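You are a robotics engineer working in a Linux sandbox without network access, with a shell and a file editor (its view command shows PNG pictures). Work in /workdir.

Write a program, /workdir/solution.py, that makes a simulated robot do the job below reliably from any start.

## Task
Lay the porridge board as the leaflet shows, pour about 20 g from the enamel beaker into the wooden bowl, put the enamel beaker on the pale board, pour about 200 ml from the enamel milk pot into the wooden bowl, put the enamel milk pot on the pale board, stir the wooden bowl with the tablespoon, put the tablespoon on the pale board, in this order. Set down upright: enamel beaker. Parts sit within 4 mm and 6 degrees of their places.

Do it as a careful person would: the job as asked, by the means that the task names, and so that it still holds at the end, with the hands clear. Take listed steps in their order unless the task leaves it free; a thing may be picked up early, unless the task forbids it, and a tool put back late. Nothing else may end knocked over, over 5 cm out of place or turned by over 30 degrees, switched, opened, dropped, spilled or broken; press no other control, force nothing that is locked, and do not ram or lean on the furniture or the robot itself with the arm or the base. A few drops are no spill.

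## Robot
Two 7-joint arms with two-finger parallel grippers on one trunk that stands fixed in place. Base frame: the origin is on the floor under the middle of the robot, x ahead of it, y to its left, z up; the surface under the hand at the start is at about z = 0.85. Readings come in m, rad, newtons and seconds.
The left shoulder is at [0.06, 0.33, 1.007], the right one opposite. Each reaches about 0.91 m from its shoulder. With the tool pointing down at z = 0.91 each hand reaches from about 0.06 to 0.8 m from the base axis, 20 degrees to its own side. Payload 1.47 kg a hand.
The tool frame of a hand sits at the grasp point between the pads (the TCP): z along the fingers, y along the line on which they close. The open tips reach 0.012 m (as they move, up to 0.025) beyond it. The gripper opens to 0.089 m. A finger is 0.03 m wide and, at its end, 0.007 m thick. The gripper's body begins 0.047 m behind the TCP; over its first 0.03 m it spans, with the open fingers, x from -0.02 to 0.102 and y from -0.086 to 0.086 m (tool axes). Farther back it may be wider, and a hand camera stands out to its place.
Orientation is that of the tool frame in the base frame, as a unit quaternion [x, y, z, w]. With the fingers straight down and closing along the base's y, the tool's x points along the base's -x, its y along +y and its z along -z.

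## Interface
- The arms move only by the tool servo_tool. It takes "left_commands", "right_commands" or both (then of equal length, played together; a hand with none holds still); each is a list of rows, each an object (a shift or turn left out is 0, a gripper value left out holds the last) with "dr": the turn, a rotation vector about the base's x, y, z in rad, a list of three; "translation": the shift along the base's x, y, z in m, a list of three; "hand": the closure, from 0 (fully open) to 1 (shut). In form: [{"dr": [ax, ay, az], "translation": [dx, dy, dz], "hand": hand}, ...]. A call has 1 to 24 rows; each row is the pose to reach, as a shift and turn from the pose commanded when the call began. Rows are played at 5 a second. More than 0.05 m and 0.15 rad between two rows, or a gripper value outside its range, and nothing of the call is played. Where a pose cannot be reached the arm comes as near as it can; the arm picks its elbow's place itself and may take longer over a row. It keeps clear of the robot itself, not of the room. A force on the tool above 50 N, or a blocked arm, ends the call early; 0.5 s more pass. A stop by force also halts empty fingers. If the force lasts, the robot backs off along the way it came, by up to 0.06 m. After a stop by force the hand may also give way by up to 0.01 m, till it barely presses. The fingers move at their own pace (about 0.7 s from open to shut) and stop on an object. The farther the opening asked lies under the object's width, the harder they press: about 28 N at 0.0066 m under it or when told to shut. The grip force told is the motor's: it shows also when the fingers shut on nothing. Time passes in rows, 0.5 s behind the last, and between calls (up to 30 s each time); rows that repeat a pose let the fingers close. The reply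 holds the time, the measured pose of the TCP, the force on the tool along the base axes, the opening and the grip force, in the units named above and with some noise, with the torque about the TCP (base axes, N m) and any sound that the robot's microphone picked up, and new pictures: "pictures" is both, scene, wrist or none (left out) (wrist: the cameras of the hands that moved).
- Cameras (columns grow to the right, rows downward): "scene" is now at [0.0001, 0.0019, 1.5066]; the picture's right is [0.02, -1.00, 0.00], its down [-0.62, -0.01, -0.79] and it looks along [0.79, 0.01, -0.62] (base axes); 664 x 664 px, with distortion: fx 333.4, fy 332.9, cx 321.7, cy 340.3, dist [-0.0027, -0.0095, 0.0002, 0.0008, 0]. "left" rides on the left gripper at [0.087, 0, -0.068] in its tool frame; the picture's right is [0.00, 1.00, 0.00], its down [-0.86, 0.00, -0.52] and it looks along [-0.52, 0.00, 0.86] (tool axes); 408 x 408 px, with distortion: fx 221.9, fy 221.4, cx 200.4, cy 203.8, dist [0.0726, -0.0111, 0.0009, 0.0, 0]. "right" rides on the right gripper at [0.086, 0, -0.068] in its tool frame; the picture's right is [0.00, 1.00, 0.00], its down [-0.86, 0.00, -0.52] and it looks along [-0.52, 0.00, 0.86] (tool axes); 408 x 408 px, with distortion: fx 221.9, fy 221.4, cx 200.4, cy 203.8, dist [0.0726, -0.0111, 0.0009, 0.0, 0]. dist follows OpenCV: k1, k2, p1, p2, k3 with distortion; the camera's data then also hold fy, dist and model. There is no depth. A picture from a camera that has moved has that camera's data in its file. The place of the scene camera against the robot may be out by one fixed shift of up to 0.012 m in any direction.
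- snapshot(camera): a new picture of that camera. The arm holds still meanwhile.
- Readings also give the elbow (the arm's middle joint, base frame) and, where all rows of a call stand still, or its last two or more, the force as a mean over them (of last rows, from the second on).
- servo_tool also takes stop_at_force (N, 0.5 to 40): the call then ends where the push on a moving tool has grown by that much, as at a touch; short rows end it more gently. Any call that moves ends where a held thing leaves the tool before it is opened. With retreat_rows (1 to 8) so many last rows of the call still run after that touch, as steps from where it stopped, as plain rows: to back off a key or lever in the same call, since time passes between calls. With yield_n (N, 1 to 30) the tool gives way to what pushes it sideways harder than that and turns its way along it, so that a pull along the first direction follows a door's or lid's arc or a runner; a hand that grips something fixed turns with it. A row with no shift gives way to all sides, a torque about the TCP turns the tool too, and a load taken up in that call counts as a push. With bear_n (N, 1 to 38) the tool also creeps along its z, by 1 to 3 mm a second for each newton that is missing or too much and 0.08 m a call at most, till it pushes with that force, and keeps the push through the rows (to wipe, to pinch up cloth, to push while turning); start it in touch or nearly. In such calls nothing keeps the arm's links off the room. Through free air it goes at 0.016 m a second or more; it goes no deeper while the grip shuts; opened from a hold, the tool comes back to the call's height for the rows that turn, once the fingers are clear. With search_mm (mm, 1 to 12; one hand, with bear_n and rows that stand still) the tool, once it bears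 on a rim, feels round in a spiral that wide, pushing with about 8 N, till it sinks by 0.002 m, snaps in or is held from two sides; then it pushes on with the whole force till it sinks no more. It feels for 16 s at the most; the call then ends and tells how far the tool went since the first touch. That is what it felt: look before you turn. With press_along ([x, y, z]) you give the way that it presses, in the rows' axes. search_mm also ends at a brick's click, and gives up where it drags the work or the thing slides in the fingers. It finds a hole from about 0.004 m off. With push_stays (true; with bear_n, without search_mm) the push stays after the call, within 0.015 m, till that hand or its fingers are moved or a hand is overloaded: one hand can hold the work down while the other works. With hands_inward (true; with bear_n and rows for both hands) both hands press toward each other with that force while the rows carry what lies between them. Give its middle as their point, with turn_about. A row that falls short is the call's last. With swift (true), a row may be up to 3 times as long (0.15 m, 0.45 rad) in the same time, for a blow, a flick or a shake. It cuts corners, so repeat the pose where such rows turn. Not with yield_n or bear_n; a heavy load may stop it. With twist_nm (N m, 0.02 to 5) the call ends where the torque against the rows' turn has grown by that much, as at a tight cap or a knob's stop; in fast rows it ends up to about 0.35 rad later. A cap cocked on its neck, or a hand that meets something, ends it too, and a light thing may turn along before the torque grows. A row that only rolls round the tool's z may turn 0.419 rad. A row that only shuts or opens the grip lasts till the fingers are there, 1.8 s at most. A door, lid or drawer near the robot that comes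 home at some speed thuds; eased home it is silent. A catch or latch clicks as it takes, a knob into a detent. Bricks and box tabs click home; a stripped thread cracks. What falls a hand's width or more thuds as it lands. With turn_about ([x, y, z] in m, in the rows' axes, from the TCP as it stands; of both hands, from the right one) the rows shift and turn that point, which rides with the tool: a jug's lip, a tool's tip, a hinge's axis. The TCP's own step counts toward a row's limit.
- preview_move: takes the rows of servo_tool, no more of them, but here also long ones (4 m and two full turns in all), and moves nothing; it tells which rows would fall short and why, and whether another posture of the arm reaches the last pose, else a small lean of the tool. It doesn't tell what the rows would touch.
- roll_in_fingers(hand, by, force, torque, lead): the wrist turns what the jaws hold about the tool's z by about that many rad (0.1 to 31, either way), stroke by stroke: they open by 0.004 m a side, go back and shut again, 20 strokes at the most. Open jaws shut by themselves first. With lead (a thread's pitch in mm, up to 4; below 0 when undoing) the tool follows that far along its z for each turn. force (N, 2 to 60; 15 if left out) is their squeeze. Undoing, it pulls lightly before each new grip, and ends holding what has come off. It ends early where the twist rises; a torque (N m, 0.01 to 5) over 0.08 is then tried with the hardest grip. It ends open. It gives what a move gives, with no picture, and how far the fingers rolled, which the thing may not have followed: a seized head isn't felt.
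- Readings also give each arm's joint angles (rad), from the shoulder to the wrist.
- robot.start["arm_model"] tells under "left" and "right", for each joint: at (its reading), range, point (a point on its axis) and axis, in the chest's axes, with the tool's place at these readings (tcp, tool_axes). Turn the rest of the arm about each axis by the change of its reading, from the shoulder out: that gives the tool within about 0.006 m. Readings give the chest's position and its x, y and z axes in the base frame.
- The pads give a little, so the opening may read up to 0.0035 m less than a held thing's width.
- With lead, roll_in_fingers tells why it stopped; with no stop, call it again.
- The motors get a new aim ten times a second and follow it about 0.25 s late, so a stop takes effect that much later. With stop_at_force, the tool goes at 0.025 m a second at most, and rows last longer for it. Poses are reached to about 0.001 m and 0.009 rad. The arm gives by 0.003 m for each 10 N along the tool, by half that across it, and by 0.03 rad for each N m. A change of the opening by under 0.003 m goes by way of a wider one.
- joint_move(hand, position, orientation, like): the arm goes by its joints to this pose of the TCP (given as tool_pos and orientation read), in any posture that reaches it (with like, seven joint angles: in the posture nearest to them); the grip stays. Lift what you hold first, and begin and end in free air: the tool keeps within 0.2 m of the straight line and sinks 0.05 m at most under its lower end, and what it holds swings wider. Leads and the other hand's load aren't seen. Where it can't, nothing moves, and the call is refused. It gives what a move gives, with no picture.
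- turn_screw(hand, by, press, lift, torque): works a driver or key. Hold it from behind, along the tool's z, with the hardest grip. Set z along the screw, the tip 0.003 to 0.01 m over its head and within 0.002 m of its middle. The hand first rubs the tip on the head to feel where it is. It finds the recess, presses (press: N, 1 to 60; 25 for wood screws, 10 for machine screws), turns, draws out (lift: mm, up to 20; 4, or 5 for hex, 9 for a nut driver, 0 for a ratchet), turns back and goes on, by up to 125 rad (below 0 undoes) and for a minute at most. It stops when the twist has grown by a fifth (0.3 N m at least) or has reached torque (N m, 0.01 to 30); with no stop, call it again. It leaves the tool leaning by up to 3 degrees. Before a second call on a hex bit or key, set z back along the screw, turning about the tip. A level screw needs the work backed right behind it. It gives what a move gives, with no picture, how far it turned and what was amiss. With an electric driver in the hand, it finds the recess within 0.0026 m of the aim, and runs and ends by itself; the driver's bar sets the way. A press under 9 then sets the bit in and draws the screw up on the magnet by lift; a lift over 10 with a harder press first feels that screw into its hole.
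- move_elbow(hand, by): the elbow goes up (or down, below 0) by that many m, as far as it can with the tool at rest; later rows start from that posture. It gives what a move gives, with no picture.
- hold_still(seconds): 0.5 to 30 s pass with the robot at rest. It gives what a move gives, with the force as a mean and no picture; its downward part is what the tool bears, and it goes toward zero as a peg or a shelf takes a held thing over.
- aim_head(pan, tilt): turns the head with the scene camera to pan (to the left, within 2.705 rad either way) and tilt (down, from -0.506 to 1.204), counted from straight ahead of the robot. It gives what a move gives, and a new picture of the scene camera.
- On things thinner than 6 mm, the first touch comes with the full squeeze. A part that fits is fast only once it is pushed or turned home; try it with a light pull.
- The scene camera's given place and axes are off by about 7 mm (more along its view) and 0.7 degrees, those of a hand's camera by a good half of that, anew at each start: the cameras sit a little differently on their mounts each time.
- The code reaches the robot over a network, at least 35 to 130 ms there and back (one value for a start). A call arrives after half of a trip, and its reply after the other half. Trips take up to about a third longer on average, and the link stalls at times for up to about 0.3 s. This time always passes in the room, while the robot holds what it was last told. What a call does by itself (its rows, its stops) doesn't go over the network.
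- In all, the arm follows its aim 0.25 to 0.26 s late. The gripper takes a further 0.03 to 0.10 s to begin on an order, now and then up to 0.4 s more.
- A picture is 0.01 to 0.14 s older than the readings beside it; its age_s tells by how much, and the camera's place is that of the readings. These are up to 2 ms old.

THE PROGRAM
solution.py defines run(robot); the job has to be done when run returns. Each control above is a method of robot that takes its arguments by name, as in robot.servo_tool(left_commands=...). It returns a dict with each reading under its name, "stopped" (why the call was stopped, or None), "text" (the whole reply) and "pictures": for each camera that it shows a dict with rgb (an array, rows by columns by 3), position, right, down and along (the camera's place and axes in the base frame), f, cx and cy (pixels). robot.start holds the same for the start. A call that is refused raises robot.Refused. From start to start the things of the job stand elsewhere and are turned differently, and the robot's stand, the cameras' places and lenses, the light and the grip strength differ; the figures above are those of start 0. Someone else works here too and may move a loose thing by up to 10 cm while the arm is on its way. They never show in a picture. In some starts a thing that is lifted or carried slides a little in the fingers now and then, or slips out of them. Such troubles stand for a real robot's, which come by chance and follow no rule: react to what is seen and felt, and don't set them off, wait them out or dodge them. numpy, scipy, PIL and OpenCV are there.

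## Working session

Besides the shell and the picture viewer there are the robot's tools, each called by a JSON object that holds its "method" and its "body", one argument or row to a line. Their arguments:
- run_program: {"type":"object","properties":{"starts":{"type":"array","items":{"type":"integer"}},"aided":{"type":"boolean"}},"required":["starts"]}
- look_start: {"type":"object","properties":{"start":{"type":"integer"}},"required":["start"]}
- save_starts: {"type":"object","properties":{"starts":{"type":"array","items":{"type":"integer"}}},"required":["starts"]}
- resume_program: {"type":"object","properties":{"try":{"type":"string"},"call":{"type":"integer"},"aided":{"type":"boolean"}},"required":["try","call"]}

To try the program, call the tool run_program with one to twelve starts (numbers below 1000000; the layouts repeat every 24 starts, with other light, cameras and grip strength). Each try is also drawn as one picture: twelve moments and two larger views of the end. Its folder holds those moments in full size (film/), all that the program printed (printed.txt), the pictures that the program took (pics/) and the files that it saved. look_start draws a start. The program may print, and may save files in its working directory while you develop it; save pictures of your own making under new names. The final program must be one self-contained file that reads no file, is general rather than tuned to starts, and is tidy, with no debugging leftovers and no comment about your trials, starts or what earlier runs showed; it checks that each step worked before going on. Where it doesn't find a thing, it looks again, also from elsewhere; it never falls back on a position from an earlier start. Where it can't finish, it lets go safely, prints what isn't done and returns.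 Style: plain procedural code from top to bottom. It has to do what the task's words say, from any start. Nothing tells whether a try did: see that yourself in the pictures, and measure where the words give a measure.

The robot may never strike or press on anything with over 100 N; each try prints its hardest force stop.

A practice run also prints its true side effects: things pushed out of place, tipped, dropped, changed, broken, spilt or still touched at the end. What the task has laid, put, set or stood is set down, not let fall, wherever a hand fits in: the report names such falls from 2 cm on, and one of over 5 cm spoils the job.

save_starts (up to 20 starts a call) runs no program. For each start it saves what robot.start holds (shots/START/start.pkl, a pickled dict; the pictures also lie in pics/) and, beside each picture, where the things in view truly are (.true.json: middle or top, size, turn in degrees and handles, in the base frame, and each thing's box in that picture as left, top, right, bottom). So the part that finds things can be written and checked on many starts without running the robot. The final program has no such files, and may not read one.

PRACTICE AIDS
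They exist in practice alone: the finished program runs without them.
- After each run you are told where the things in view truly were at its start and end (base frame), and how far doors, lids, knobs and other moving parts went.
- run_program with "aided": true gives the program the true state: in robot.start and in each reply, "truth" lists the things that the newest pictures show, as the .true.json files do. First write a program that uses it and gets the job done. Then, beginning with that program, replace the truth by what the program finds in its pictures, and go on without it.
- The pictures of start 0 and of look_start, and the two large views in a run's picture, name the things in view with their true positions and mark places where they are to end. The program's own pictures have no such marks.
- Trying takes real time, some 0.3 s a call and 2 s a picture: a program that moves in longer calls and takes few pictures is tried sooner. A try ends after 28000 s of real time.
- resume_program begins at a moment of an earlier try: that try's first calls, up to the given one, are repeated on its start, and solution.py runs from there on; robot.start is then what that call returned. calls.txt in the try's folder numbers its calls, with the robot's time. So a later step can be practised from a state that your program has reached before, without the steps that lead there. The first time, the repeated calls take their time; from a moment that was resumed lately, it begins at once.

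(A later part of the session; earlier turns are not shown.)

```bash
cd /workdir; ls; wc -l dev/*.py; cat dev/build.sh; cat dev/p1_head.py
```

```text
__pycache__
dev
pics
runs
shots
solution.py
start0
    84 dev/base.py
    15 dev/data.py
    64 dev/dbg.py
    34 dev/e1.py
    30 dev/e2.py
    46 dev/e3.py
    82 dev/e4.py
    18 dev/e5.py
    30 dev/e6.py
    31 dev/e7.py
    27 dev/e8.py
    70 dev/mock.py
    55 dev/off.py
   133 dev/p1_head.py
   111 dev/p2_motion.py
   187 dev/p3_plan.py
   380 dev/p4_see.py
   171 dev/p5_find.py
   163 dev/p6_look.py
   315 dev/p7_handle.py
   331 dev/p8_steps.py
    16 dev/sheet.py
    92 dev/vis.py
    18 dev/x_dump.py
    35 dev/x_milk.py
     7 dev/x_nopour.py
  2545 total
#!/bin/bash
# build.sh [extra files]: development build
cd /workdir/dev; cat p1_head.py p2_motion.py p3_plan.py p4_see.py p5_find.py p6_look.py p7_handle.py p8_steps.py dbg.py "$@" > ../solution.py; python3 -m py_compile ../solution.py && echo built
"""Lay the porridge board, pour from the beaker and the milk pot, stir, and clear the tools away."""
import cv2
import numpy as np
from scipy.spatial.transform import Rotation

TABLE = 0.85
UP = np.array([0.0, 0.0, 1.0])
HANDS = ("left", "right")
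SIDE = {"left": 1.0, "right": -1.0}
OPEN = 0.089
CAMERA = (0.087, 0.0, -0.068)
GRAM = 0.00981
# Joint angles with the elbow up and the hand high beside the work, out of the head camera's view.
RESTING = np.array([-0.45, -0.9, 0.0, 2.2, 0.0, 1.5, -0.45])

BOARD, PALE = "porridge board", "pale board"
BOWL, BEAKER, POT, SPOON = "wooden bowl", "enamel beaker", "enamel milk pot", "tablespoon"
RASPBERRY, HAZELNUT = "raspberry jar", "hazelnut jar"
JARS = (RASPBERRY, HAZELNUT)
NAMES = (BOARD, PALE, BOWL, POT, RASPBERRY, HAZELNUT, BEAKER, SPOON)

# Length, width, thickness and corner radius of the two boards.
SLAB = {BOARD: (0.28, 0.19, 0.016, 0.019), PALE: (0.32, 0.15, 0.011, 0.01)}
# The leaflet's parts in their order, each with the middle of its recess in the board's frame.
RECESS = {BOWL: (-0.04, 0.0, 0.007), RASPBERRY: (0.092, 0.042, 0.007), HAZELNUT: (0.092, -0.042, 0.007)}
# Outer wall of each round thing as (radius, height), from the foot to the top.
JAR_WALL = ((0.022, 0.0), (0.024, 0.003), (0.024, 0.034), (0.0225, 0.052))
WALL = {
    BOWL: ((0.038, 0.0), (0.051, 0.01), (0.063, 0.025), (0.0717, 0.04), (0.076, 0.055), (0.0757, 0.063)),
    BEAKER: ((0.0228, 0.0), (0.027, 0.08), (0.0283, 0.0845)),
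    POT: ((0.046, 0.0), (0.051, 0.006), (0.052, 0.094), (0.055, 0.0985)),
    RASPBERRY: JAR_WALL,
    HAZELNUT: JAR_WALL,
}

WORKTOP = ((0.22, -0.55), (0.84, 0.55))
# Likeness in the pictures from which a thing may be there, and from which it surely is.
LIKE_ENOUGH = 0.55
SURE = {name: 0.65 if name == SPOON else 0.72 for name in NAMES}
# Likeness in the head's picture under which a thing may have left its place.
LIKE_STILL = {name: 0.4 if name in (BEAKER, SPOON) else 0.8 if name == BOARD else 0.6 for name in NAMES}

state = {}
things = {}


class Trouble(Exception):
    """A step cannot be finished."""


class Slipped(Trouble):
    """A held thing is lost or cannot go on; it may be taken afresh."""


# ---------------------------------------------------------------- geometry


def shift(x, y=None, z=None):
    """Pose of a pure shift, from a vector or from three numbers."""
    pose = np.eye(4)
    pose[:3, 3] = x if y is None else (x, y, z)
    return pose


def turn(x, y=None, z=None):
    """Pose of a pure turn, from a rotation vector or from its three parts."""
    pose = np.eye(4)
    pose[:3, :3] = cv2.Rodrigues(np.array(x if y is None else (x, y, z), float))[0]
    return pose


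def turn_between(a, b):
    """Rotation vectors, in the base frame, that take poses a to poses b."""
    matrix = b[..., :3, :3] @ np.swapaxes(a[..., :3, :3], -1, -2)
    return Rotation.from_matrix(matrix.reshape(-1, 3, 3)).as_rotvec().reshape(matrix.shape[:-1])


def moved(pose, points):
    return np.asarray(points) @ np.swapaxes(pose[..., :3, :3], -1, -2) + pose[..., None, :3, 3]


def standing(x, y, z, yaw=0.0):
    return shift(x, y, z) @ turn(0, 0, yaw)


def yaw_of(pose):
    return np.arctan2(pose[1, 0], pose[0, 0])


def tilt_of(pose):
    return np.arccos(np.clip(pose[2, 2], -1, 1))


def apart(a, b):
    return np.linalg.norm(a[:2, 3] - b[:2, 3])


def misfit(a, b):
    """Distance between poses, a radian counting for 0.1 m."""
    return np.linalg.norm((a - b)[..., :3, 3], axis=-1) + 0.1 * np.linalg.norm(turn_between(a, b), axis=-1)


def pointing(yaw, lean=0.0):
    """Tool turned down, its camera toward yaw and its fingers leaning that way."""
    return turn(0, 0, yaw) @ turn(0, -lean, 0) @ turn(np.pi, 0, 0)


def degrees(*values):
    return np.radians(np.hstack(values))


def ring(radius, z, count=48):
    angle = np.arange(count) * 2 * np.pi / count
    return np.c_[radius * np.cos(angle), radius * np.sin(angle), np.full(count, z)]


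def between(ways, step, swing):
    """Poses along each way (ways: n x waypoints x 4 x 4), without its first, and the leg of each."""
    poses, legs = [], []
    for leg in range(ways.shape[1] - 1):
        a, b = ways[:, leg], ways[:, leg + 1]
        line, twist = b[:, :3, 3] - a[:, :3, 3], turn_between(a, b)
        length = max(np.linalg.norm(line, axis=1).max() / step, np.linalg.norm(twist, axis=1).max() / swing)
        count = max(1, int(np.ceil(length)))
        for part in np.arange(1, count + 1) / count:
            pose = a.copy()
            pose[:, :3, :3] = Rotation.from_rotvec(twist * part).as_matrix() @ a[:, :3, :3]
            pose[:, :3, 3] += line * part
            poses.append(pose)
            legs.append(leg)
    return np.stack(poses, 1), np.array(legs)
```

```bash
cd /workdir; cat dev/p2_motion.py dev/p3_plan.py
```

```text
# ---------------------------------------------------------------- readings and moves


def call(control, **arguments):
    state["reading"] = getattr(state["robot"], control)(**arguments)
    return state["reading"]


def read(hand, what):
    return np.array(state["reading"][f"{hand}_{what}"])


def other(hand):
    return HANDS[hand == "left"]


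def tool(hand):
    pose = shift(read(hand, "tool_pos"))
    pose[:3, :3] = Rotation.from_quat(read(hand, "orientation")).as_matrix()
    return pose


def closure(width):
    return float(np.clip(1 - width / OPEN, 0, 1))


def rows_through(hand, poses):
    begin = tool(hand)
    return [{"translation": (pose - begin)[:3, 3].tolist(), "dr": turn_between(begin, pose).tolist()} for pose in poses]


def can_follow(hand, poses):
    """Whether the robot itself expects to get through the poses."""
    rows = rows_through(hand, poses[::-1 - len(poses) // 24][::-1])
    reply = state["robot"].preview_move(**{f"{hand}_commands": rows})
    debug("   preview", reply["text"][:200]) if f"{hand} hand would fall short" in reply else None
    return f"{hand} hand would fall short" not in reply


def move(hand, way, step=0.04, swing=0.13, width=None, **options):
    """Lead the tool through the poses of way; tell whether it came to the last one."""
    poses = between(np.array([[tool(hand), *way]]), step, swing)[0][0]
    for first in range(0, len(poses), 24):
        part = poses[first:first + 24]
        rows = rows_through(hand, part)
        if width is not None:
            rows[0]["hand"] = closure(width)
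        reply = call("servo_tool", **{f"{hand}_commands": rows}, **options)
        if reply["stopped"] or misfit(tool(hand), part[-1]) > 0.009:
            debug("move ended", hand, reply["stopped"], misfit(tool(hand), part[-1]), read(hand, "joint angles"), "" if reply["stopped"] else [l for l in reply["text"].split("\n") if "short" in l or "near" in l])
            return False
    return True


def set_fingers(hand, width):
    call("servo_tool", **{f"{hand}_commands": [{"hand": closure(width)}] * 2})
    return float(read(hand, "width"))


def weigh(hand, seconds):
    """Grams that hang on the tool, as a mean over so many seconds."""
    count = int(np.ceil(seconds / 30))
    forces = [call("hold_still", seconds=seconds / count)[f"{hand}_mean force"][2] for _ in range(count)]
    return -float(np.mean(forces)) / GRAM


# ---------------------------------------------------------------- arm model


def chain(hand, joints):
    """Tool poses, and a point on and the direction of each joint's axis, for n x 7 joint angles."""
    model = state["arms"][hand]
    link = np.tile(state["chest"], (len(joints), 1, 1))
    points, axes = [], []
    for index in range(7):
        point, axis = np.array(model["point"][index]), np.array(model["axis"][index])
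        axis /= np.linalg.norm(axis)
        points.append(link[:, :3, :3] @ point + link[:, :3, 3])
        axes.append(link[:, :3, :3] @ axis)
        cross = np.cross(np.eye(3), axis)
        angle = (joints[:, index] - model["at"][index])[:, None, None]
        joint = np.tile(np.eye(4), (len(joints), 1, 1))
        joint[:, :3, :3] += np.sin(angle) * cross + (1 - np.cos(angle)) * (cross @ cross)
        joint[:, :3, 3] = point - joint[:, :3, :3] @ point
        link = link @ joint
    end = shift(model["tcp"])
    end[:3, :3] = np.transpose(model["tool_axes"])
    return link @ end, np.stack(points, 1), np.stack(axes, 1)


def follow(hand, joints, poses):
    """Joint angles, misses and joint places as the arm follows n x k poses with the least joint motion."""
    low, high = np.transpose(state["arms"][hand]["range"])
    joints = np.tile(joints, (len(poses), 1))
    trail, misses, places = [], [], []
    for goal in np.swapaxes(poses, 0, 1):
        for attempt in range(4):
            pose, points, axes = chain(hand, joints)
            twist = 0.5 * np.cross(pose[:, :3, :3], goal[:, :3, :3], axis=1).sum(2)
            error = np.c_[goal[:, :3, 3] - pose[:, :3, 3], 0.3 * twist]
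            if attempt < 3:
                lever = np.concatenate([np.cross(axes, pose[:, None, :3, 3] - points), 0.3 * axes], 2)
                normal = np.swapaxes(lever, 1, 2) @ lever + 1e-4 * np.eye(6)
                change = (lever @ np.linalg.solve(normal, error[..., None]))[..., 0]
                joints = np.clip(joints + np.clip(change, -0.3, 0.3), low, high)
        trail.append(joints)
        misses.append(np.linalg.norm(error, axis=1))
        places.append(points)
    return np.stack(trail, 1), np.stack(misses, 1), np.stack(places, 1)


# ---------------------------------------------------------------- room to move


def block(pose, low, high):
    """A box between two corners in the frame of pose, as its inverse middle pose and half sizes."""
    low, high = np.array(low), np.array(high)
    return np.linalg.inv(pose @ shift((low + high) / 2)), (high - low) / 2


def note_surroundings():
    """Keep clear of the tray, the stores, the leaflet, the hot plate and the trivet round the pale board."""
    origin = shift(*things[PALE][:2, 3], TABLE)
    state["surroundings"] = [
        block(origin, (-0.24, 0.18, 0), (0.3, 0.6, 0.065)),
        block(origin, (0.17, -0.2, 0), (0.6, 0.8, 0.6)),
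        block(origin @ shift(0.03, 0, 0) @ turn(0, 0.25, 0), (0, -0.61, 0), (0.3, -0.17, 0.3)),
        block(origin, (0.09, -1.1, 0), (0.5, -0.6, 0.1)),
        block(origin, (-0.23, -1.1, 0), (-0.01, -0.67, 0.022)),
    ]


def beyond(excess):
    """Distance from a box, given by how much each coordinate exceeds its half size."""
    return np.linalg.norm(np.maximum(excess, 0), axis=-1) + np.minimum(excess.max(-1), 0)


def gap_to_block(points, inverse, half):
    return beyond(np.abs(points @ inverse[:3, :3].T + inverse[:3, 3]) - half)


def gap_to_thing(points, name):
    pose = things[name]
    if name in SLAB:
        length, width, height, _ = SLAB[name]
        return gap_to_block(points, *block(pose, (-length / 2, -width / 2, 0), (length / 2, width / 2, height)))
    if name == SPOON:
        return gap_to_block(points, *block(pose, (-0.1, -0.018, 0), (0.1, 0.018, 0.018)))
    local = (points - pose[:3, 3]) @ pose[:3, :3]
    section = np.stack([np.hypot(local[..., 0], local[..., 1]), local[..., 2]], -1)
    wall = np.array(WALL[name])
    if name == BOWL:
        gaps = []
        for a, b in zip(np.r_[[[0, 0]], wall[:-1]], wall):
            along = np.clip((section - a) @ (b - a) / ((b - a) @ (b - a)), 0, 1)
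            gaps.append(np.linalg.norm(section - a - along[..., None] * (b - a), axis=-1))
        return np.min(gaps, 0) - 0.002
    radius, height = wall.max(0)
    gap = beyond(np.abs(section - (0, height / 2)) - (radius, height / 2))
    if name == POT:
        gap = np.minimum(gap, gap_to_block(points, *block(pose, (0.05, -0.005, 0.035), (0.095, 0.005, 0.095))))
    return gap


def gap_to_tall(points, without):
    gaps = [np.ones(points.shape[:-1])] + [gap_to_block(points, *box) for box in state["surroundings"]]
    gaps += [gap_to_thing(points, name) for name in things if name != without and name not in SLAB]
    return np.min(gaps, 0)


def gap_to_flat(points):
    return np.min([points[..., 2] - TABLE] + [gap_to_thing(points, name) for name in SLAB if name in things], 0)


def tip_reach(width):
    """How far the finger tips stand beyond the TCP at this opening."""
    return np.sqrt(0.055 ** 2 - (width / 2 - 0.009) ** 2) - 0.03


def gripper_balls(width):
    """Balls (x, y, z, radius) in the tool frame that cover the fingers, the body and the camera."""
    finger = [(0.0115, 0.0035, 0.0035, 0.0035), (0.01, 0.005, 0.018, 0.005), (0.008, 0.008, 0.034, 0.008),
              (0.003, 0.016, 0.048, 0.014), (0.003, 0.026, 0.061, 0.017)]
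    balls = [(front * x, side * (width / 2 + y), tip_reach(width) - back, radius)
             for x, y, back, radius in finger for side in (-1, 1) for front in (-1, 1)]
    for side in (-1, 1):
        balls += [(0, side * 0.045, -0.08, 0.024), (0, side * 0.018, -0.068, 0.022), (0, side * 0.02, -0.115, 0.044)]
    balls += [(0, 0, -0.16, 0.048), (0, 0, -0.21, 0.05), (0, 0, -0.26, 0.055)]
    return np.array(balls + [(0.085, 0, -0.066, 0.026), (0.066, 0, -0.105, 0.018)])


def skin(name):
    """Points on a thing's surface, in its own frame."""
    if name == SPOON:
        return np.array([(x, y, 0.008) for x, y in ((-0.1, 0), (-0.05, 0), (0, 0), (0.065, 0.02), (0.065, -0.02), (0.1, 0))])
    radii, heights = np.transpose(WALL[name])
    levels = np.linspace(0, heights[-1], 3)
    points = [ring(np.interp(z, heights, radii), z, 8 if name in JARS else 14) for z in levels]
    if name == POT:
        points.append([(0.075, 0, 0.04), (0.095, 0, 0.065), (0.075, 0, 0.092)])
    return np.concatenate(points)


def clearance(poses, width, name, grips, held):
    """Room round the gripper and its load (grips: its pose in the tool, at the poses marked held) at each pose."""
    balls = gripper_balls(width)
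    points = moved(poses, balls[:, :3])
    room = (gap_to_tall(points, name) - balls[:, 3]).min(2)
    floor = (gap_to_flat(points) - balls[:, 3] * np.where(balls[:, 3] > 0.02, 1.15, 1)).min((1, 2))
    if held.any():
        load = moved(poses[:, held] @ grips[:, None], skin(name))
        room[:, held] = np.minimum(room[:, held], gap_to_tall(load, name).min(2) + 0.004)
    return np.where(floor[:, None] < -0.0005, -1.0, room)


def crowding(room):
    """Cost of the tight spots along each way."""
    lack = np.maximum(0.025 - room, 0)
    return 70 * lack.max(1) + 150 * lack.mean(1)


def stretch(hand, poses):
    """Least distance from the shoulder to the wrist that each pose calls for."""
    model = state["arms"][hand]
    shoulder = moved(state["chest"], [model["point"][0]])[0]
    local = ((shoulder - poses[..., :3, 3])[..., None, :] @ poses[..., :3, :3])[..., 0, :]
    return np.hypot(np.hypot(local[..., 0], local[..., 1]) - 0.076, local[..., 2] + 0.247)


def choose(hand, ways, costs, width, name=None, grips=None, held=(), travel=(), least=0.004):
    """Index and cost of the best of the ways that the arm can follow with room to spare, or None.

    held lists the waypoints that are approached with the thing in the fingers, travel those that are
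    approached with more room to spare.
    """
    joints = read(hand, "joint angles")
    ways, costs = np.asarray(ways), np.array(costs, float)
    grips = np.broadcast_to(np.eye(4) if grips is None else grips, (len(ways), 4, 4))
    reach = stretch(hand, ways).max(1)
    costs += 30 * np.maximum(reach - 0.6, 0)
    order = np.argsort(costs)
    order = order[reach[order] < 0.641]
    low, high = np.transpose(state["arms"][hand]["range"])
    begin = chain(hand, joints[None])[0]
    mast_and_other_arm = (((-0.1, 0.0), 0.04), ((0.06, -0.33 * SIDE[hand]), 0.1))
    for first in range(0, min(len(order), 4000), 800):
        group = order[first:first + 800]
        room = clearance(ways[group], width, name, grips[group], np.isin(np.arange(ways.shape[1]), held))
        ranked = np.argsort(costs[group] + crowding(room))
        group = group[ranked[room[ranked].min(1) > least]]
        for batch in np.array_split(group, 1 + len(group) // 100)[:3]:
            if not len(batch):
                continue
            poses, legs = between(np.concatenate([np.tile(begin, (len(batch), 1, 1, 1)), ways[batch]], 1), 0.03, 0.15)
            trail, misses, places = follow(hand, joints, poses)
            room = clearance(poses, width, name, grips[batch], np.isin(legs, held)) - 0.012 * np.isin(legs, travel)
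            forearm = np.stack([places[:, :, 3] * part + places[:, :, 5] * (1 - part) for part in (0, 0.33, 0.67, 1)], 2)
            arm_room = np.minimum(gap_to_tall(forearm, None), forearm[..., 2] - TABLE).min((1, 2)) - 0.065
            own_room = np.min([np.linalg.norm(forearm[..., :2] - axis, axis=-1) - radius
                               for axis, radius in mast_and_other_arm], (0, 2, 3))
            margin = np.minimum(trail - low, high - trail).min((1, 2))
            motion = np.linalg.norm(np.diff(trail, axis=1), axis=2)
            total = (costs[batch] + crowding(room) + 3 * np.maximum(0.4 - margin, 0)
                     + 0.1 * motion.sum(1) + 3 * np.maximum(motion.max(1, initial=0) - 0.3, 0)
                     + 8 * np.maximum(0.12 - arm_room, 0) + 25 * np.maximum(0.14 - own_room, 0))
            good = (misses.max(1) < 0.0015) & (room.min(1) > least) & (arm_room > 0.02) & (margin > 0.07)
            for best in np.flatnonzero(good)[np.argsort(total[good])][::1 + good.sum() // 8]:
                if can_follow(hand, poses[best]):
                    debug("chose", hand, name, "cost %.2f room %.3f arm %.3f margin %.2f jerk %.2f reach %.3f own %.2f of %d" % (total[best], room[best].min(), arm_room[best], margin[best], motion[best].max(initial=0), reach[batch[best]], own_room[best], good.sum()))
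                    return batch[best], total[best]
    debug("no way", hand, name, len(ways), len(order))
    return None


def rest(hand):
    """Raise the hand, draw it back, and put the arm into its resting posture."""
    if np.abs(read(hand, "joint angles") - RESTING).max() < 0.15:
        return
    goal, pose = chain(hand, RESTING[None])[0][0], tool(hand)
    if pose[0, 3] > 0.45 or pose[2, 3] < 1.08:
        ways, costs = [], []
        level = pointing(bearing(hand, pose[:3, 3]), 0.5)
        for rise in (0.1, 0.03):
            for x, aside, part in np.reshape(np.meshgrid((0.42, 0.5), (0.0, 0.3, 0.7), (0.0, 0.4, 1.0)), (3, -1)).T:
                back = turn(part * turn_between(pose, level)) @ pose
                back[:3, 3] = (min(pose[0, 3], x), (1 - aside) * pose[1, 3] + aside * goal[1, 3], max(pose[2, 3], 1.1))
                ways.append([shift(np.clip(1.05 - pose[2, 3], 0, rise) * UP) @ pose, back])
                costs.append(5 * x + 0.5 * part - 3 * rise)
        best = choose(hand, ways, costs, float(read(hand, "width")), least=-0.005)
        move(hand, ways[best[0]] if best else [shift(max(1.1 - pose[2, 3], 0) * UP) @ pose])
    try:
        call("joint_move", hand=hand, position=goal[:3, 3].tolist(),
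             orientation=Rotation.from_matrix(goal[:3, :3]).as_quat().tolist(), like=RESTING.tolist())
    except state["robot"].Refused as refusal:
        debug("refused", refusal)
        move(hand, [goal])
```

```bash
cd /workdir; cat dev/p4_see.py
```

```text
# ---------------------------------------------------------------- how things look

# Range of log(red / green), log(green / blue) and log brightness of each colour, counted from the table's.
COLOURS = {
    "brown": ((0.23, 0.12, -1.4), (0.36, 0.28, -0.45)),
    "pale": ((0.055, 0.13, -0.7), (0.13, 0.22, 0.5)),
    "orange": ((0.33, 0.3, -2.5), (0.95, 0.95, -0.2)),
    "red": ((0.6, -0.35, -2.0), (2.5, 0.05, 0.1)),
    "ochre": ((0.24, 0.42, -0.85), (0.36, 0.62, 0.3)),
    "filling": ((0.2, -0.25, -2.2), (1.8, 0.45, -0.45)),
    "cream": ((0.03, 0.05, -1.0), (0.2, 0.15, 1.0)),
    "white": ((-0.02, -0.02, -0.45), (0.05, 0.07, 1.0)),
    "black": ((-0.2, -0.2, -4.0), (0.25, 0.15, -1.0)),
}
SOFT = np.array([0.04, 0.04, 0.2])
LAYERS = [*COLOURS, "light", "least light", "warmth", "least warmth", "busy"]
DIRECTIONS = 6
CAMERA_DOUBT = (0.008, 0.008, 0.012, 0.015, 0.015, 0.015)
# Borders that run round a thing: radius, height, whether on its top (else on its wall), and whether it gets
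# lighter (1) or darker (-1) outward or upward there, or either (0).
JAR_SEAMS = ((0.0225, 0.052, True, 0), (0.0226, 0.0432, False, 1), (0.024, 0.0325, False, -1), (0.024, 0.013, False, 1))
SEAMS = {
    BEAKER: ((0.0283, 0.0845, True, 1), (0.0255, 0.084, True, -1)),
    POT: ((0.055, 0.0985, True, 1),),
    RASPBERRY: JAR_SEAMS,
    HAZELNUT: JAR_SEAMS,
}
# The spoon's handle from its end to its neck, as (x, half width, height).
HANDLE = ((-0.099, 0.002, 0.004), (-0.094, 0.008, 0.004), (-0.082, 0.01, 0.004), (-0.05, 0.0068, 0.009),
          (-0.02, 0.004, 0.015), (0.01, 0.003, 0.0185), (0.028, 0.003, 0.015))


def slab_ring(name, z):
    length, width, _, radius = SLAB[name]
    points = ring(radius, z, 32) @ turn(0, 0, np.pi / 32)[:3, :3]
    return points + np.sign(points) * (length / 2 - radius, width / 2 - radius, 0)


def shapes_of(name):
    """Convex shapes whose silhouettes show as edges; the main one first."""
    if name == BOARD:
        discs = [ring(0.017, 0.0005, 24) + RECESS[jar] for jar in JARS]
        return [np.r_[slab_ring(name, 0), slab_ring(name, SLAB[name][2])], *discs]
    if name == PALE:
        return [slab_ring(name, SLAB[name][2])]
    if name == SPOON:
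        handle = [(x, side * y, z) for x, y, z in HANDLE for side in (-1, 1)]
        return [ring(1, 1, 24) * (0.034, 0.02, 0.014) + (0.065, 0, 0), np.array(handle)]
    return [np.concatenate([ring(*level) for level in WALL[name]])]


def patch(colour, weight, tops=(), sides=()):
    """Points of one colour and their normals: level points, and rings (radius, height) on a wall."""
    walls = [ring(radius, z, 16) for radius, z in sides]
    normals = [np.tile(UP * np.sign(top[0, 2] - 1e-4), (len(top), 1)) for top in tops] + [ring(1, 0, 16)] * len(walls)
    return colour, weight, np.concatenate([*tops, *walls]), np.concatenate(normals)


def patches_of(name):
    """The thing's coloured patches; the one that sets it off from its surroundings first."""
    if name in SLAB:
        length, width, height, _ = SLAB[name]
        border = np.array([(x * (length / 2 - 0.01), y * (width / 2 - 0.01), height) for x in np.linspace(-1, 1, 9)
                           for y in np.linspace(-1, 1, 5) if max(abs(x), abs(y)) == 1])
        if name == PALE:
            return [patch("pale", 1.5, [border, border * (0.5, 0.4, 1)])]
        discs = [patch(colour, 0.5, [ring(0.009, 0, 6) + RECESS[jar]]) for jar, colour in zip(JARS, ("red", "ochre"))]
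        return [patch("brown", 1.5, [border]), *discs]
    if name == BOWL:
        return [patch("orange", 2, [ring(0.071, 0.061, 20)], [(0.07, 0.04), (-0.068, 0.046)])]
    if name == POT:
        return [patch("black", 1.5, [ring(0.05, 0.094, 20)]), patch("red", 0.5, sides=[(0.051, 0.03), (0.051, 0.07)])]
    if name == BEAKER:
        return [patch("white", 0.5, sides=[(0.024, 0.03), (0.026, 0.065)])]
    if name in JARS:
        return [patch("red" if name == RASPBERRY else "ochre", 1.5, [ring(0.017, 0.052, 10), ring(0.008, 0.052, 3)],
                      [(0.0225, 0.047)]),
                patch("cream", 1, sides=[(0.024, 0.0175), (0.024, 0.028)]),
                patch("filling", 0.5, [ring(0.014, 0, 6)], [(0.024, 0.007)])]
    return []


def streaks_of(name):
    """Lines with less light or warmth than what lies on both sides: their points, and the steps to the sides."""
    if name == BEAKER:
        return [("warmth", 2, ring(0.0265, 0.0845, 20), ring(0.005, 0, 20))]
    if name == SPOON:
        x, half, z = np.transpose(HANDLE)
        along = np.linspace(-0.09, 0.02, 12)
        spine, across = np.c_[along, 0 * along, np.interp(along, x, z)], np.outer(np.interp(along, x, half) + 0.01, (0, 1, 0))
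        hollow = ring(1, 1, 10) * (0.024, 0.012, 0.012) + (0.065, 0, 0)
        return [("light", 0.7, spine, across), ("light", 0.7, hollow, np.tile((0, 0.04, 0), (10, 1)))]
    return []


SHAPES = {name: shapes_of(name) for name in NAMES}
PATCHES = {name: patches_of(name) for name in NAMES}
STREAKS = {name: streaks_of(name) for name in NAMES}


# ---------------------------------------------------------------- pictures


def take_picture(camera):
    raw = state["robot"].snapshot(camera=camera)["pictures"][camera]
    return develop(raw, camera)


def develop(raw, camera):
    """The picture undistorted, with its camera's data, where the arms were, and how well each pixel matches
    each colour and each direction of edge."""
    matrix = np.array([[raw["f"], 0, raw["cx"]], [0, raw.get("fy", raw["f"]), raw["cy"]], [0, 0, 1]])
    size = raw["rgb"].shape[1::-1]
    lookup = cv2.initUndistortRectifyMap(matrix, np.array(raw.get("dist", np.zeros(5))), None, matrix, size, cv2.CV_32FC1)
    rgb = cv2.GaussianBlur(cv2.remap(raw["rgb"].astype(np.float32), *lookup, cv2.INTER_CUBIC), (0, 0), 0.7)
    inside = cv2.erode(cv2.remap(np.ones(size[::-1], np.uint8), *lookup, cv2.INTER_NEAREST), np.ones((7, 7)),
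                       borderValue=0)
    pose = shift(raw["position"])
    pose[:3, :3] = Rotation.from_matrix(np.c_[raw["right"], raw["down"], raw["along"]]).as_matrix()

    logs = np.log(np.maximum(rgb, 0) + 8)
    tones = cv2.transform(logs, np.array([[1, -1, 0], [0, 1, -1], [1 / 3, 1 / 3, 1 / 3]]))
    samples = tones[::4, ::4].reshape(-1, 3)
    samples = samples[samples[:, 2] >= min(np.log(60), np.median(samples[:, 2]))]
    grey = np.zeros(3)
    for spread in (0.12, 0.08, 0.05, 0.05):
        weights = np.exp(-0.5 * ((samples[:, :2] - grey[:2]) ** 2).sum(1) / spread ** 2) + 1e-9
        grey = weights @ samples / weights.sum()
    tones = ((tones - grey) / SOFT).astype(np.float32)
    layers = []
    for low, high in COLOURS.values():
        excess = tones - np.clip(tones, np.float32(low / SOFT), np.float32(high / SOFT))
        layers.append(np.exp(-0.5 * cv2.transform(excess * excess, np.ones((1, 3)))))
    across, down = cv2.Sobel(logs, -1, 1, 0, scale=1 / 8), cv2.Sobel(logs, -1, 0, 1, scale=1 / 8)
    xx, xy, yy = (cv2.transform(a * b, np.ones((1, 3)) / 3) for a, b in ((across, across), (across, down), (down, down)))
    for layer in ((logs[..., 0] - 2) / 3.6, (logs[..., 0] - logs[..., 2] + 0.4) / 0.9):
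        layers += [layer, cv2.erode(layer, np.ones((3, 3)))]
    layers.append(np.sqrt(xx + yy) / 0.05 - 0.3)
    for angle in np.arange(DIRECTIONS) * np.pi / DIRECTIONS:
        c, s = float(np.cos(2 * angle)), float(np.sin(2 * angle))
        strength = np.sqrt(np.maximum((xx - yy) * c + 2 * xy * s - 0.3 * (xx + yy), 0))
        layers.append(cv2.GaussianBlur(cv2.dilate(np.minimum(strength / 0.05, 1), np.ones((2, 2))), (0, 0), 0.8))
    return {"camera": camera, "pose": pose, "matrix": matrix, "rgb": rgb, "inside": inside,
            "grain": np.dstack([xx - yy, 2 * xy]) / (xx + yy + 0.001)[..., None],
            "layers": np.array([np.uint8(255 * np.clip(layer, 0, 1)) for layer in layers]),
            "arms": [part for hand in HANDS for part in arm_parts(hand, hand != camera)]}


def nudge(change):
    return shift(change[:3]) @ turn(change[3:])


def eye(picture, error=None):
    """Pose of the picture's camera, with its mounting error put right."""
    return picture["pose"] @ nudge(state["errors"][picture["camera"]] if error is None else error)


def lens(picture, error=None):
    return picture["matrix"] @ np.linalg.inv(eye(picture, error))[:3]


def pixels(view, points):
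    seen = points @ view[:, :3].T + view[:, 3]
    return seen[..., :2] / np.maximum(seen[..., 2:], 0.01)


def outline(view, shape, gap, most=400):
    """Points on a convex shape's silhouette, evenly spaced in the picture, and their outward normals there."""
    flat = pixels(view, shape)
    first = cv2.convexHull(flat.astype(np.float32), returnPoints=False).ravel()
    second = np.append(first[1:], first[0])
    sides = flat[second] - flat[first]
    lengths = np.hypot(*sides.T) + 1e-9
    ends = np.cumsum(lengths)
    way = np.linspace(0, ends[-1], int(np.clip(ends[-1] / gap, 4, most)), endpoint=False)
    side = np.searchsorted(ends, way, "right")
    rest = ((ends[side] - way) / lengths[side])[:, None]
    return shape[first[side]] * rest + shape[second[side]] * (1 - rest), (sides / lengths[:, None])[side, ::-1] * (1, -1)


def faces(view, points, normals):
    """Which of the points on a surface with these normals face the camera."""
    sight = np.linalg.solve(view[:, :3], -view[:, 3]) - points
    return (sight * normals).sum(1) > 0.2 * np.linalg.norm(sight, axis=1)


def seams(view, name, count):
    """For each seam, its points that face the camera, their normals in the picture, and its change of light."""
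    found = []
    for radius, z, on_top, change in SEAMS.get(name, ()):
        points, outward = ring(radius, z, count), ring(1, 0, count)
        facing, across = (UP, outward) if on_top else (outward, UP)
        shown = faces(view, points, facing)
        spots = pixels(view, points)
        normals = (pixels(view, points + 1e-4 * np.cross(UP, outward)) - spots)[:, ::-1] * (1, -1)
        normals *= np.sign(((pixels(view, points + 1e-4 * across) - spots) * normals).sum(1, keepdims=True))
        if shown.sum() >= 3:
            found.append((points[shown], (normals / (np.linalg.norm(normals, axis=1, keepdims=True) + 1e-9))[shown], change))
    return found


def contours(view, name):
    """Points on a thing's silhouettes and seams, their normals in the picture, and their changes of light."""
    traces = [(*outline(view, shape, 4, 400 if name in SLAB else 80), 0) for shape in SHAPES[name]] + seams(view, name, 48)
    points, normals = (np.concatenate([trace[k] for trace in traces]) for k in (0, 1))
    return points, normals, np.concatenate([np.full(len(trace[0]), trace[2]) for trace in traces])


def grain_at(picture, spots):
    """Direction of the edges at n x m spots, as vectors of twice the angle whose length tells their strength."""
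    spots = np.float32(spots)
    return cv2.remap(picture["grain"], spots[..., 0], spots[..., 1], cv2.INTER_LINEAR)


def paint_out(mask, view, points):
    if (points @ view[2, :3] + view[2, 3]).max() > 0.03:
        hull = cv2.convexHull(np.int32(np.clip(pixels(view, points), -4000, 4000)))
        cv2.fillConvexPoly(mask, hull, 0)
        cv2.polylines(mask, [hull], True, 0, 5)


def open_view(picture, name, pose=None):
    """Mask of the pixels in which neither an arm nor another thing hides the named thing at this pose."""
    mask, view, place = picture["inside"].copy(), lens(picture), eye(picture)[:3, 3]
    for part in picture["arms"]:
        paint_out(mask, view, part)
    for each, its_pose in things.items():
        if each != name and each not in SLAB:
            shapes = [moved(its_pose, shape) for shape in SHAPES[each]]
            nearer = pose is None or name in SLAB or (
                np.linalg.norm(shapes[0].mean(0) - place) < np.linalg.norm(middle(name, pose) - place))
            for shape in shapes if nearer else ():
                paint_out(mask, view, shape)
        elif name == SPOON and each in SLAB:
            edge = moved(its_pose, slab_ring(each, 0.004))
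            for side in zip(edge, np.roll(edge, 1, 0)):
                paint_out(mask, view, np.r_[side, np.add(side, 0.012 * UP)])
    return mask


def arm_parts(hand, whole):
    """Convex parts of an arm as it stands: those that its own camera sees, or all of them."""
    def section(x, near, far, z):
        return [(front * x, y, z) for front in (-1, 1) for y in (near, far)]

    tip, half = tip_reach(read(hand, "width")), read(hand, "width") / 2
    pad = section(0.015, half, half + 0.007, tip) + section(0.016, half, half + 0.015, tip - 0.04)
    link = section(0.018, half, half + 0.033, tip - 0.04) + section(0.019, 0.005, 0.07, -0.075)
    parts = [np.array(part) * (1, side, 1) for part in (pad, link) for side in (-1, 1)]
    parts.append(section(0.046, -0.07, 0.07, -0.083) + section(0.04, -0.07, 0.07, -0.095))
    if not whole:
        return [moved(tool(hand), part) for part in parts]
    parts.append(np.r_[ring(0.06, -0.08, 8), ring(0.065, -0.3, 8)])
    parts.append(np.r_[ring(0.03, -0.045, 6), ring(0.03, -0.11, 6)] + (0.08, 0, 0))
    joints = chain(hand, read(hand, "joint angles")[None])[1][0]
    ball = np.r_[ring(0.055, -0.055, 6), ring(0.08, 0, 6), ring(0.055, 0.055, 6)]
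    return [moved(tool(hand), part) for part in parts] + [np.r_[ball + joints[k], ball + joints[k + 2]] for k in (1, 3)]


def middle(name, pose):
    return pose[:3, 3] + pose[:3, 2] * (WALL[name][-1][1] / 2 if name in WALL else 0.008)


def gather(image, spots):
    """Flat indices of an image's pixels; pixels beyond it go to its border."""
    spots = np.clip(np.rint(spots).astype(int), 0, np.array(image.shape[:-3:-1]) - 1)
    return spots[..., 1] * image.shape[-1] + spots[..., 0]


def likeness(name, pose, picture, mask, slides=np.zeros((1, 3))):
    """How much the picture looks like the thing at pose, slid by each of slides, and the share of it in view."""
    view, centre = lens(picture), middle(name, pose)
    zoom = picture["matrix"][0, 0] / np.linalg.norm(eye(picture)[:3, 3] - pose[:3, 3])
    offsets = (pixels(view, centre + slides) - pixels(view, centre))[:, None]
    view = view @ pose

    def sample(layer, spots):
        index = gather(mask, spots + offsets)
        layer = LAYERS.index(layer) if isinstance(layer, str) else layer
        return picture["layers"].ravel()[index + layer * mask.size] / np.float32(255), mask.ravel()[index]

    signs = []
    traces = [(*outline(view, shape, 3, 28), 0) for shape in SHAPES[name]] + seams(view, name, 20)
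    margin = max(3.0, (0.008 if name in WALL else 0.014) * zoom)
    for number, (points, normals, change) in enumerate(traces):
        spots = pixels(view, points)
        direction = np.rint(np.arctan2(normals[:, 1], normals[:, 0]) / np.pi * DIRECTIONS).astype(int) % DIRECTIONS
        match, free = sample(len(LAYERS) + direction, spots)
        if change and name in JARS:
            match = np.clip(25 * change * (sample("light", spots + 1.3 * normals)[0] - sample("light", spots - 1.3 * normals)[0]), 0, 1)
        signs.append((match, free, 1.0 if number == 0 or name == SPOON else 0.3))
        if name == SPOON or (number == 0 and name != BEAKER):
            match, free = sample("busy" if name == SPOON else PATCHES[name][0][0], spots + margin * normals)
            signs.append((1 - match, free, 1.0))
    for colour, weight, points, facing in PATCHES[name]:
        shown = faces(view, points, facing)
        if shown.sum() >= 3:
            signs.append((*sample(colour, pixels(view, points[shown])), weight))
    for layer, weight, points, across in STREAKS[name]:
        spots = pixels(view, points)
        steps = pixels(view, points + across) - spots
        steps *= np.maximum(1, 2.5 / (np.linalg.norm(steps, axis=1, keepdims=True) + 1e-6))
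        sides = np.minimum(sample(layer, spots + steps)[0], sample(layer, spots - steps)[0])
        least, free = sample("least " + layer, spots)
        signs.append((np.clip((sides - least) * 40 - 0.35, 0, 1), free, weight))
    debug_signs(signs)
    weights = sum(weight for _, _, weight in signs)
    total = sum(weight * np.log(0.04 + 0.96 * np.where(free, match, 0.4).mean(1)) for match, free, weight in signs)
    return np.exp(total / weights), sum(weight * free.mean(1) for _, free, weight in signs) / weights


def edges_near(picture, mask, spots, normals, changes, reach):
    """The strongest edge of the right kind across each spot, whether there is one, and whether the spot is in view."""
    steps = np.arange(-int(2 * reach) - 2, int(2 * reach) + 3) / 2
    profile = 0
    for aside in (-1.2, 0, 1.2):
        line = np.float32((spots + aside * normals[:, ::-1] * (-1, 1))[:, None] + normals[:, None] * steps[:, None])
        profile = profile + cv2.remap(picture["rgb"], line[..., 0], line[..., 1], cv2.INTER_CUBIC) / 3
    rise, steps = profile[:, 2:] - profile[:, :-2], steps[1:-1]
    slope = np.linalg.norm(rise, axis=2) * (rise.sum(2) * changes[:, None] >= 0)
    free = mask.ravel()[gather(mask, spots[:, None] + normals[:, None] * steps[1:-1, None])] > 0
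    peaks = (slope[:, 1:-1] >= slope[:, :-2]) & (slope[:, 1:-1] >= slope[:, 2:]) & (slope[:, 1:-1] > 4) & free
    best = np.argmax(peaks * slope[:, 1:-1] * np.exp(-0.5 * (steps[1:-1] / reach) ** 2), 1) + 1
    before, top, after = (slope[np.arange(len(best)), best + k] for k in (-1, 0, 1))
    distance = steps[best] + 0.25 * (before - after) / np.minimum(before - 2 * top + after, -1e-6)
    shown = free[:, free.shape[1] // 2]
    return spots + normals * distance[:, None], shown & peaks.any(1), shown


def fit(poses, pictures, freedom, reaches=(0.004, 0.003, 0.002), cameras=(), pivots=()):
    """Poses (a dict by name) that lay the things' outlines on the pictures' edges; mends the named cameras too.

    freedom gives how far each pose may plausibly change along and about the axes of its pivot (the thing's
    middle unless given), and reaches how far each round looks for edges. Also returns the share of the
    outlines in view that lies on an edge.
    """
    names = list(poses)
    scale = np.concatenate([freedom[name] for name in names] + [CAMERA_DOUBT] * len(cameras))
    values = np.concatenate([np.zeros(6 * len(names))] + [state["errors"][camera] for camera in cameras])
    pivots = {name: shift(middle(name, np.eye(4))) for name in names} | dict(pivots)

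    def placed(name, change):
        return poses[name] @ pivots[name] @ nudge(change) @ np.linalg.inv(pivots[name])

    def view_of(picture, name, own):
        return lens(picture, own[6:] if len(own) > 6 else None) @ placed(name, own[:6])

    sights = []
    for picture in pictures:
        for number, name in enumerate(names):
            blocks = [number] + [len(names) + k for k, camera in enumerate(cameras) if camera == picture["camera"]]
            sights.append((picture, name, open_view(picture, name, poses[name]), (6 * np.c_[blocks] + range(6)).ravel()))
    for reach in reaches:
        gaps, slopes, in_view = [np.zeros(0)], [np.zeros((0, len(values)))], 0
        for picture, name, mask, columns in sights:
            view = view_of(picture, name, values[columns])
            depth = view[2] @ np.append(middle(name, np.eye(4)), 1)
            if depth < 0.03:
                continue
            points, normals, changes = contours(view, name)
            spots, zoom = pixels(view, points), picture["matrix"][0, 0] / depth
            found, good, free = edges_near(picture, mask, spots, normals, changes, np.clip(reach * zoom, 1.5, 10 if cameras else 25))
            in_view += free.sum()
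            across = normals[good] / np.hypot(0.9, 0.0006 * zoom)
            slope = np.zeros((good.sum(), len(values)))
            for column, change in zip(columns, np.diag(1e-3 * scale[columns])):
                changed = pixels(view_of(picture, name, values[columns] + change), points[good])
                slope[:, column] = 1e3 * ((changed - spots[good]) * across).sum(1)
            gaps.append(((spots - found)[good] * across).sum(1))
            slopes.append(slope)
        gaps, slopes, step = np.concatenate(gaps), np.concatenate(slopes), np.zeros(len(values))
        for _ in range(12):
            weighted = slopes.T / (1 + ((gaps + slopes @ step) / max(0.4, 100 * reach)) ** 2)
            step = -np.linalg.solve(weighted @ slopes + np.eye(len(values)), weighted @ gaps + values / scale)
        values = values + step * scale
    state["errors"].update(zip(cameras, values.reshape(-1, 6)[len(names):]))
    agreed = (np.abs(gaps + slopes @ step) < 0.8).sum() / max(in_view, 25)
    return {name: placed(name, change) for name, change in zip(names, values.reshape(-1, 6))}, agreed
```

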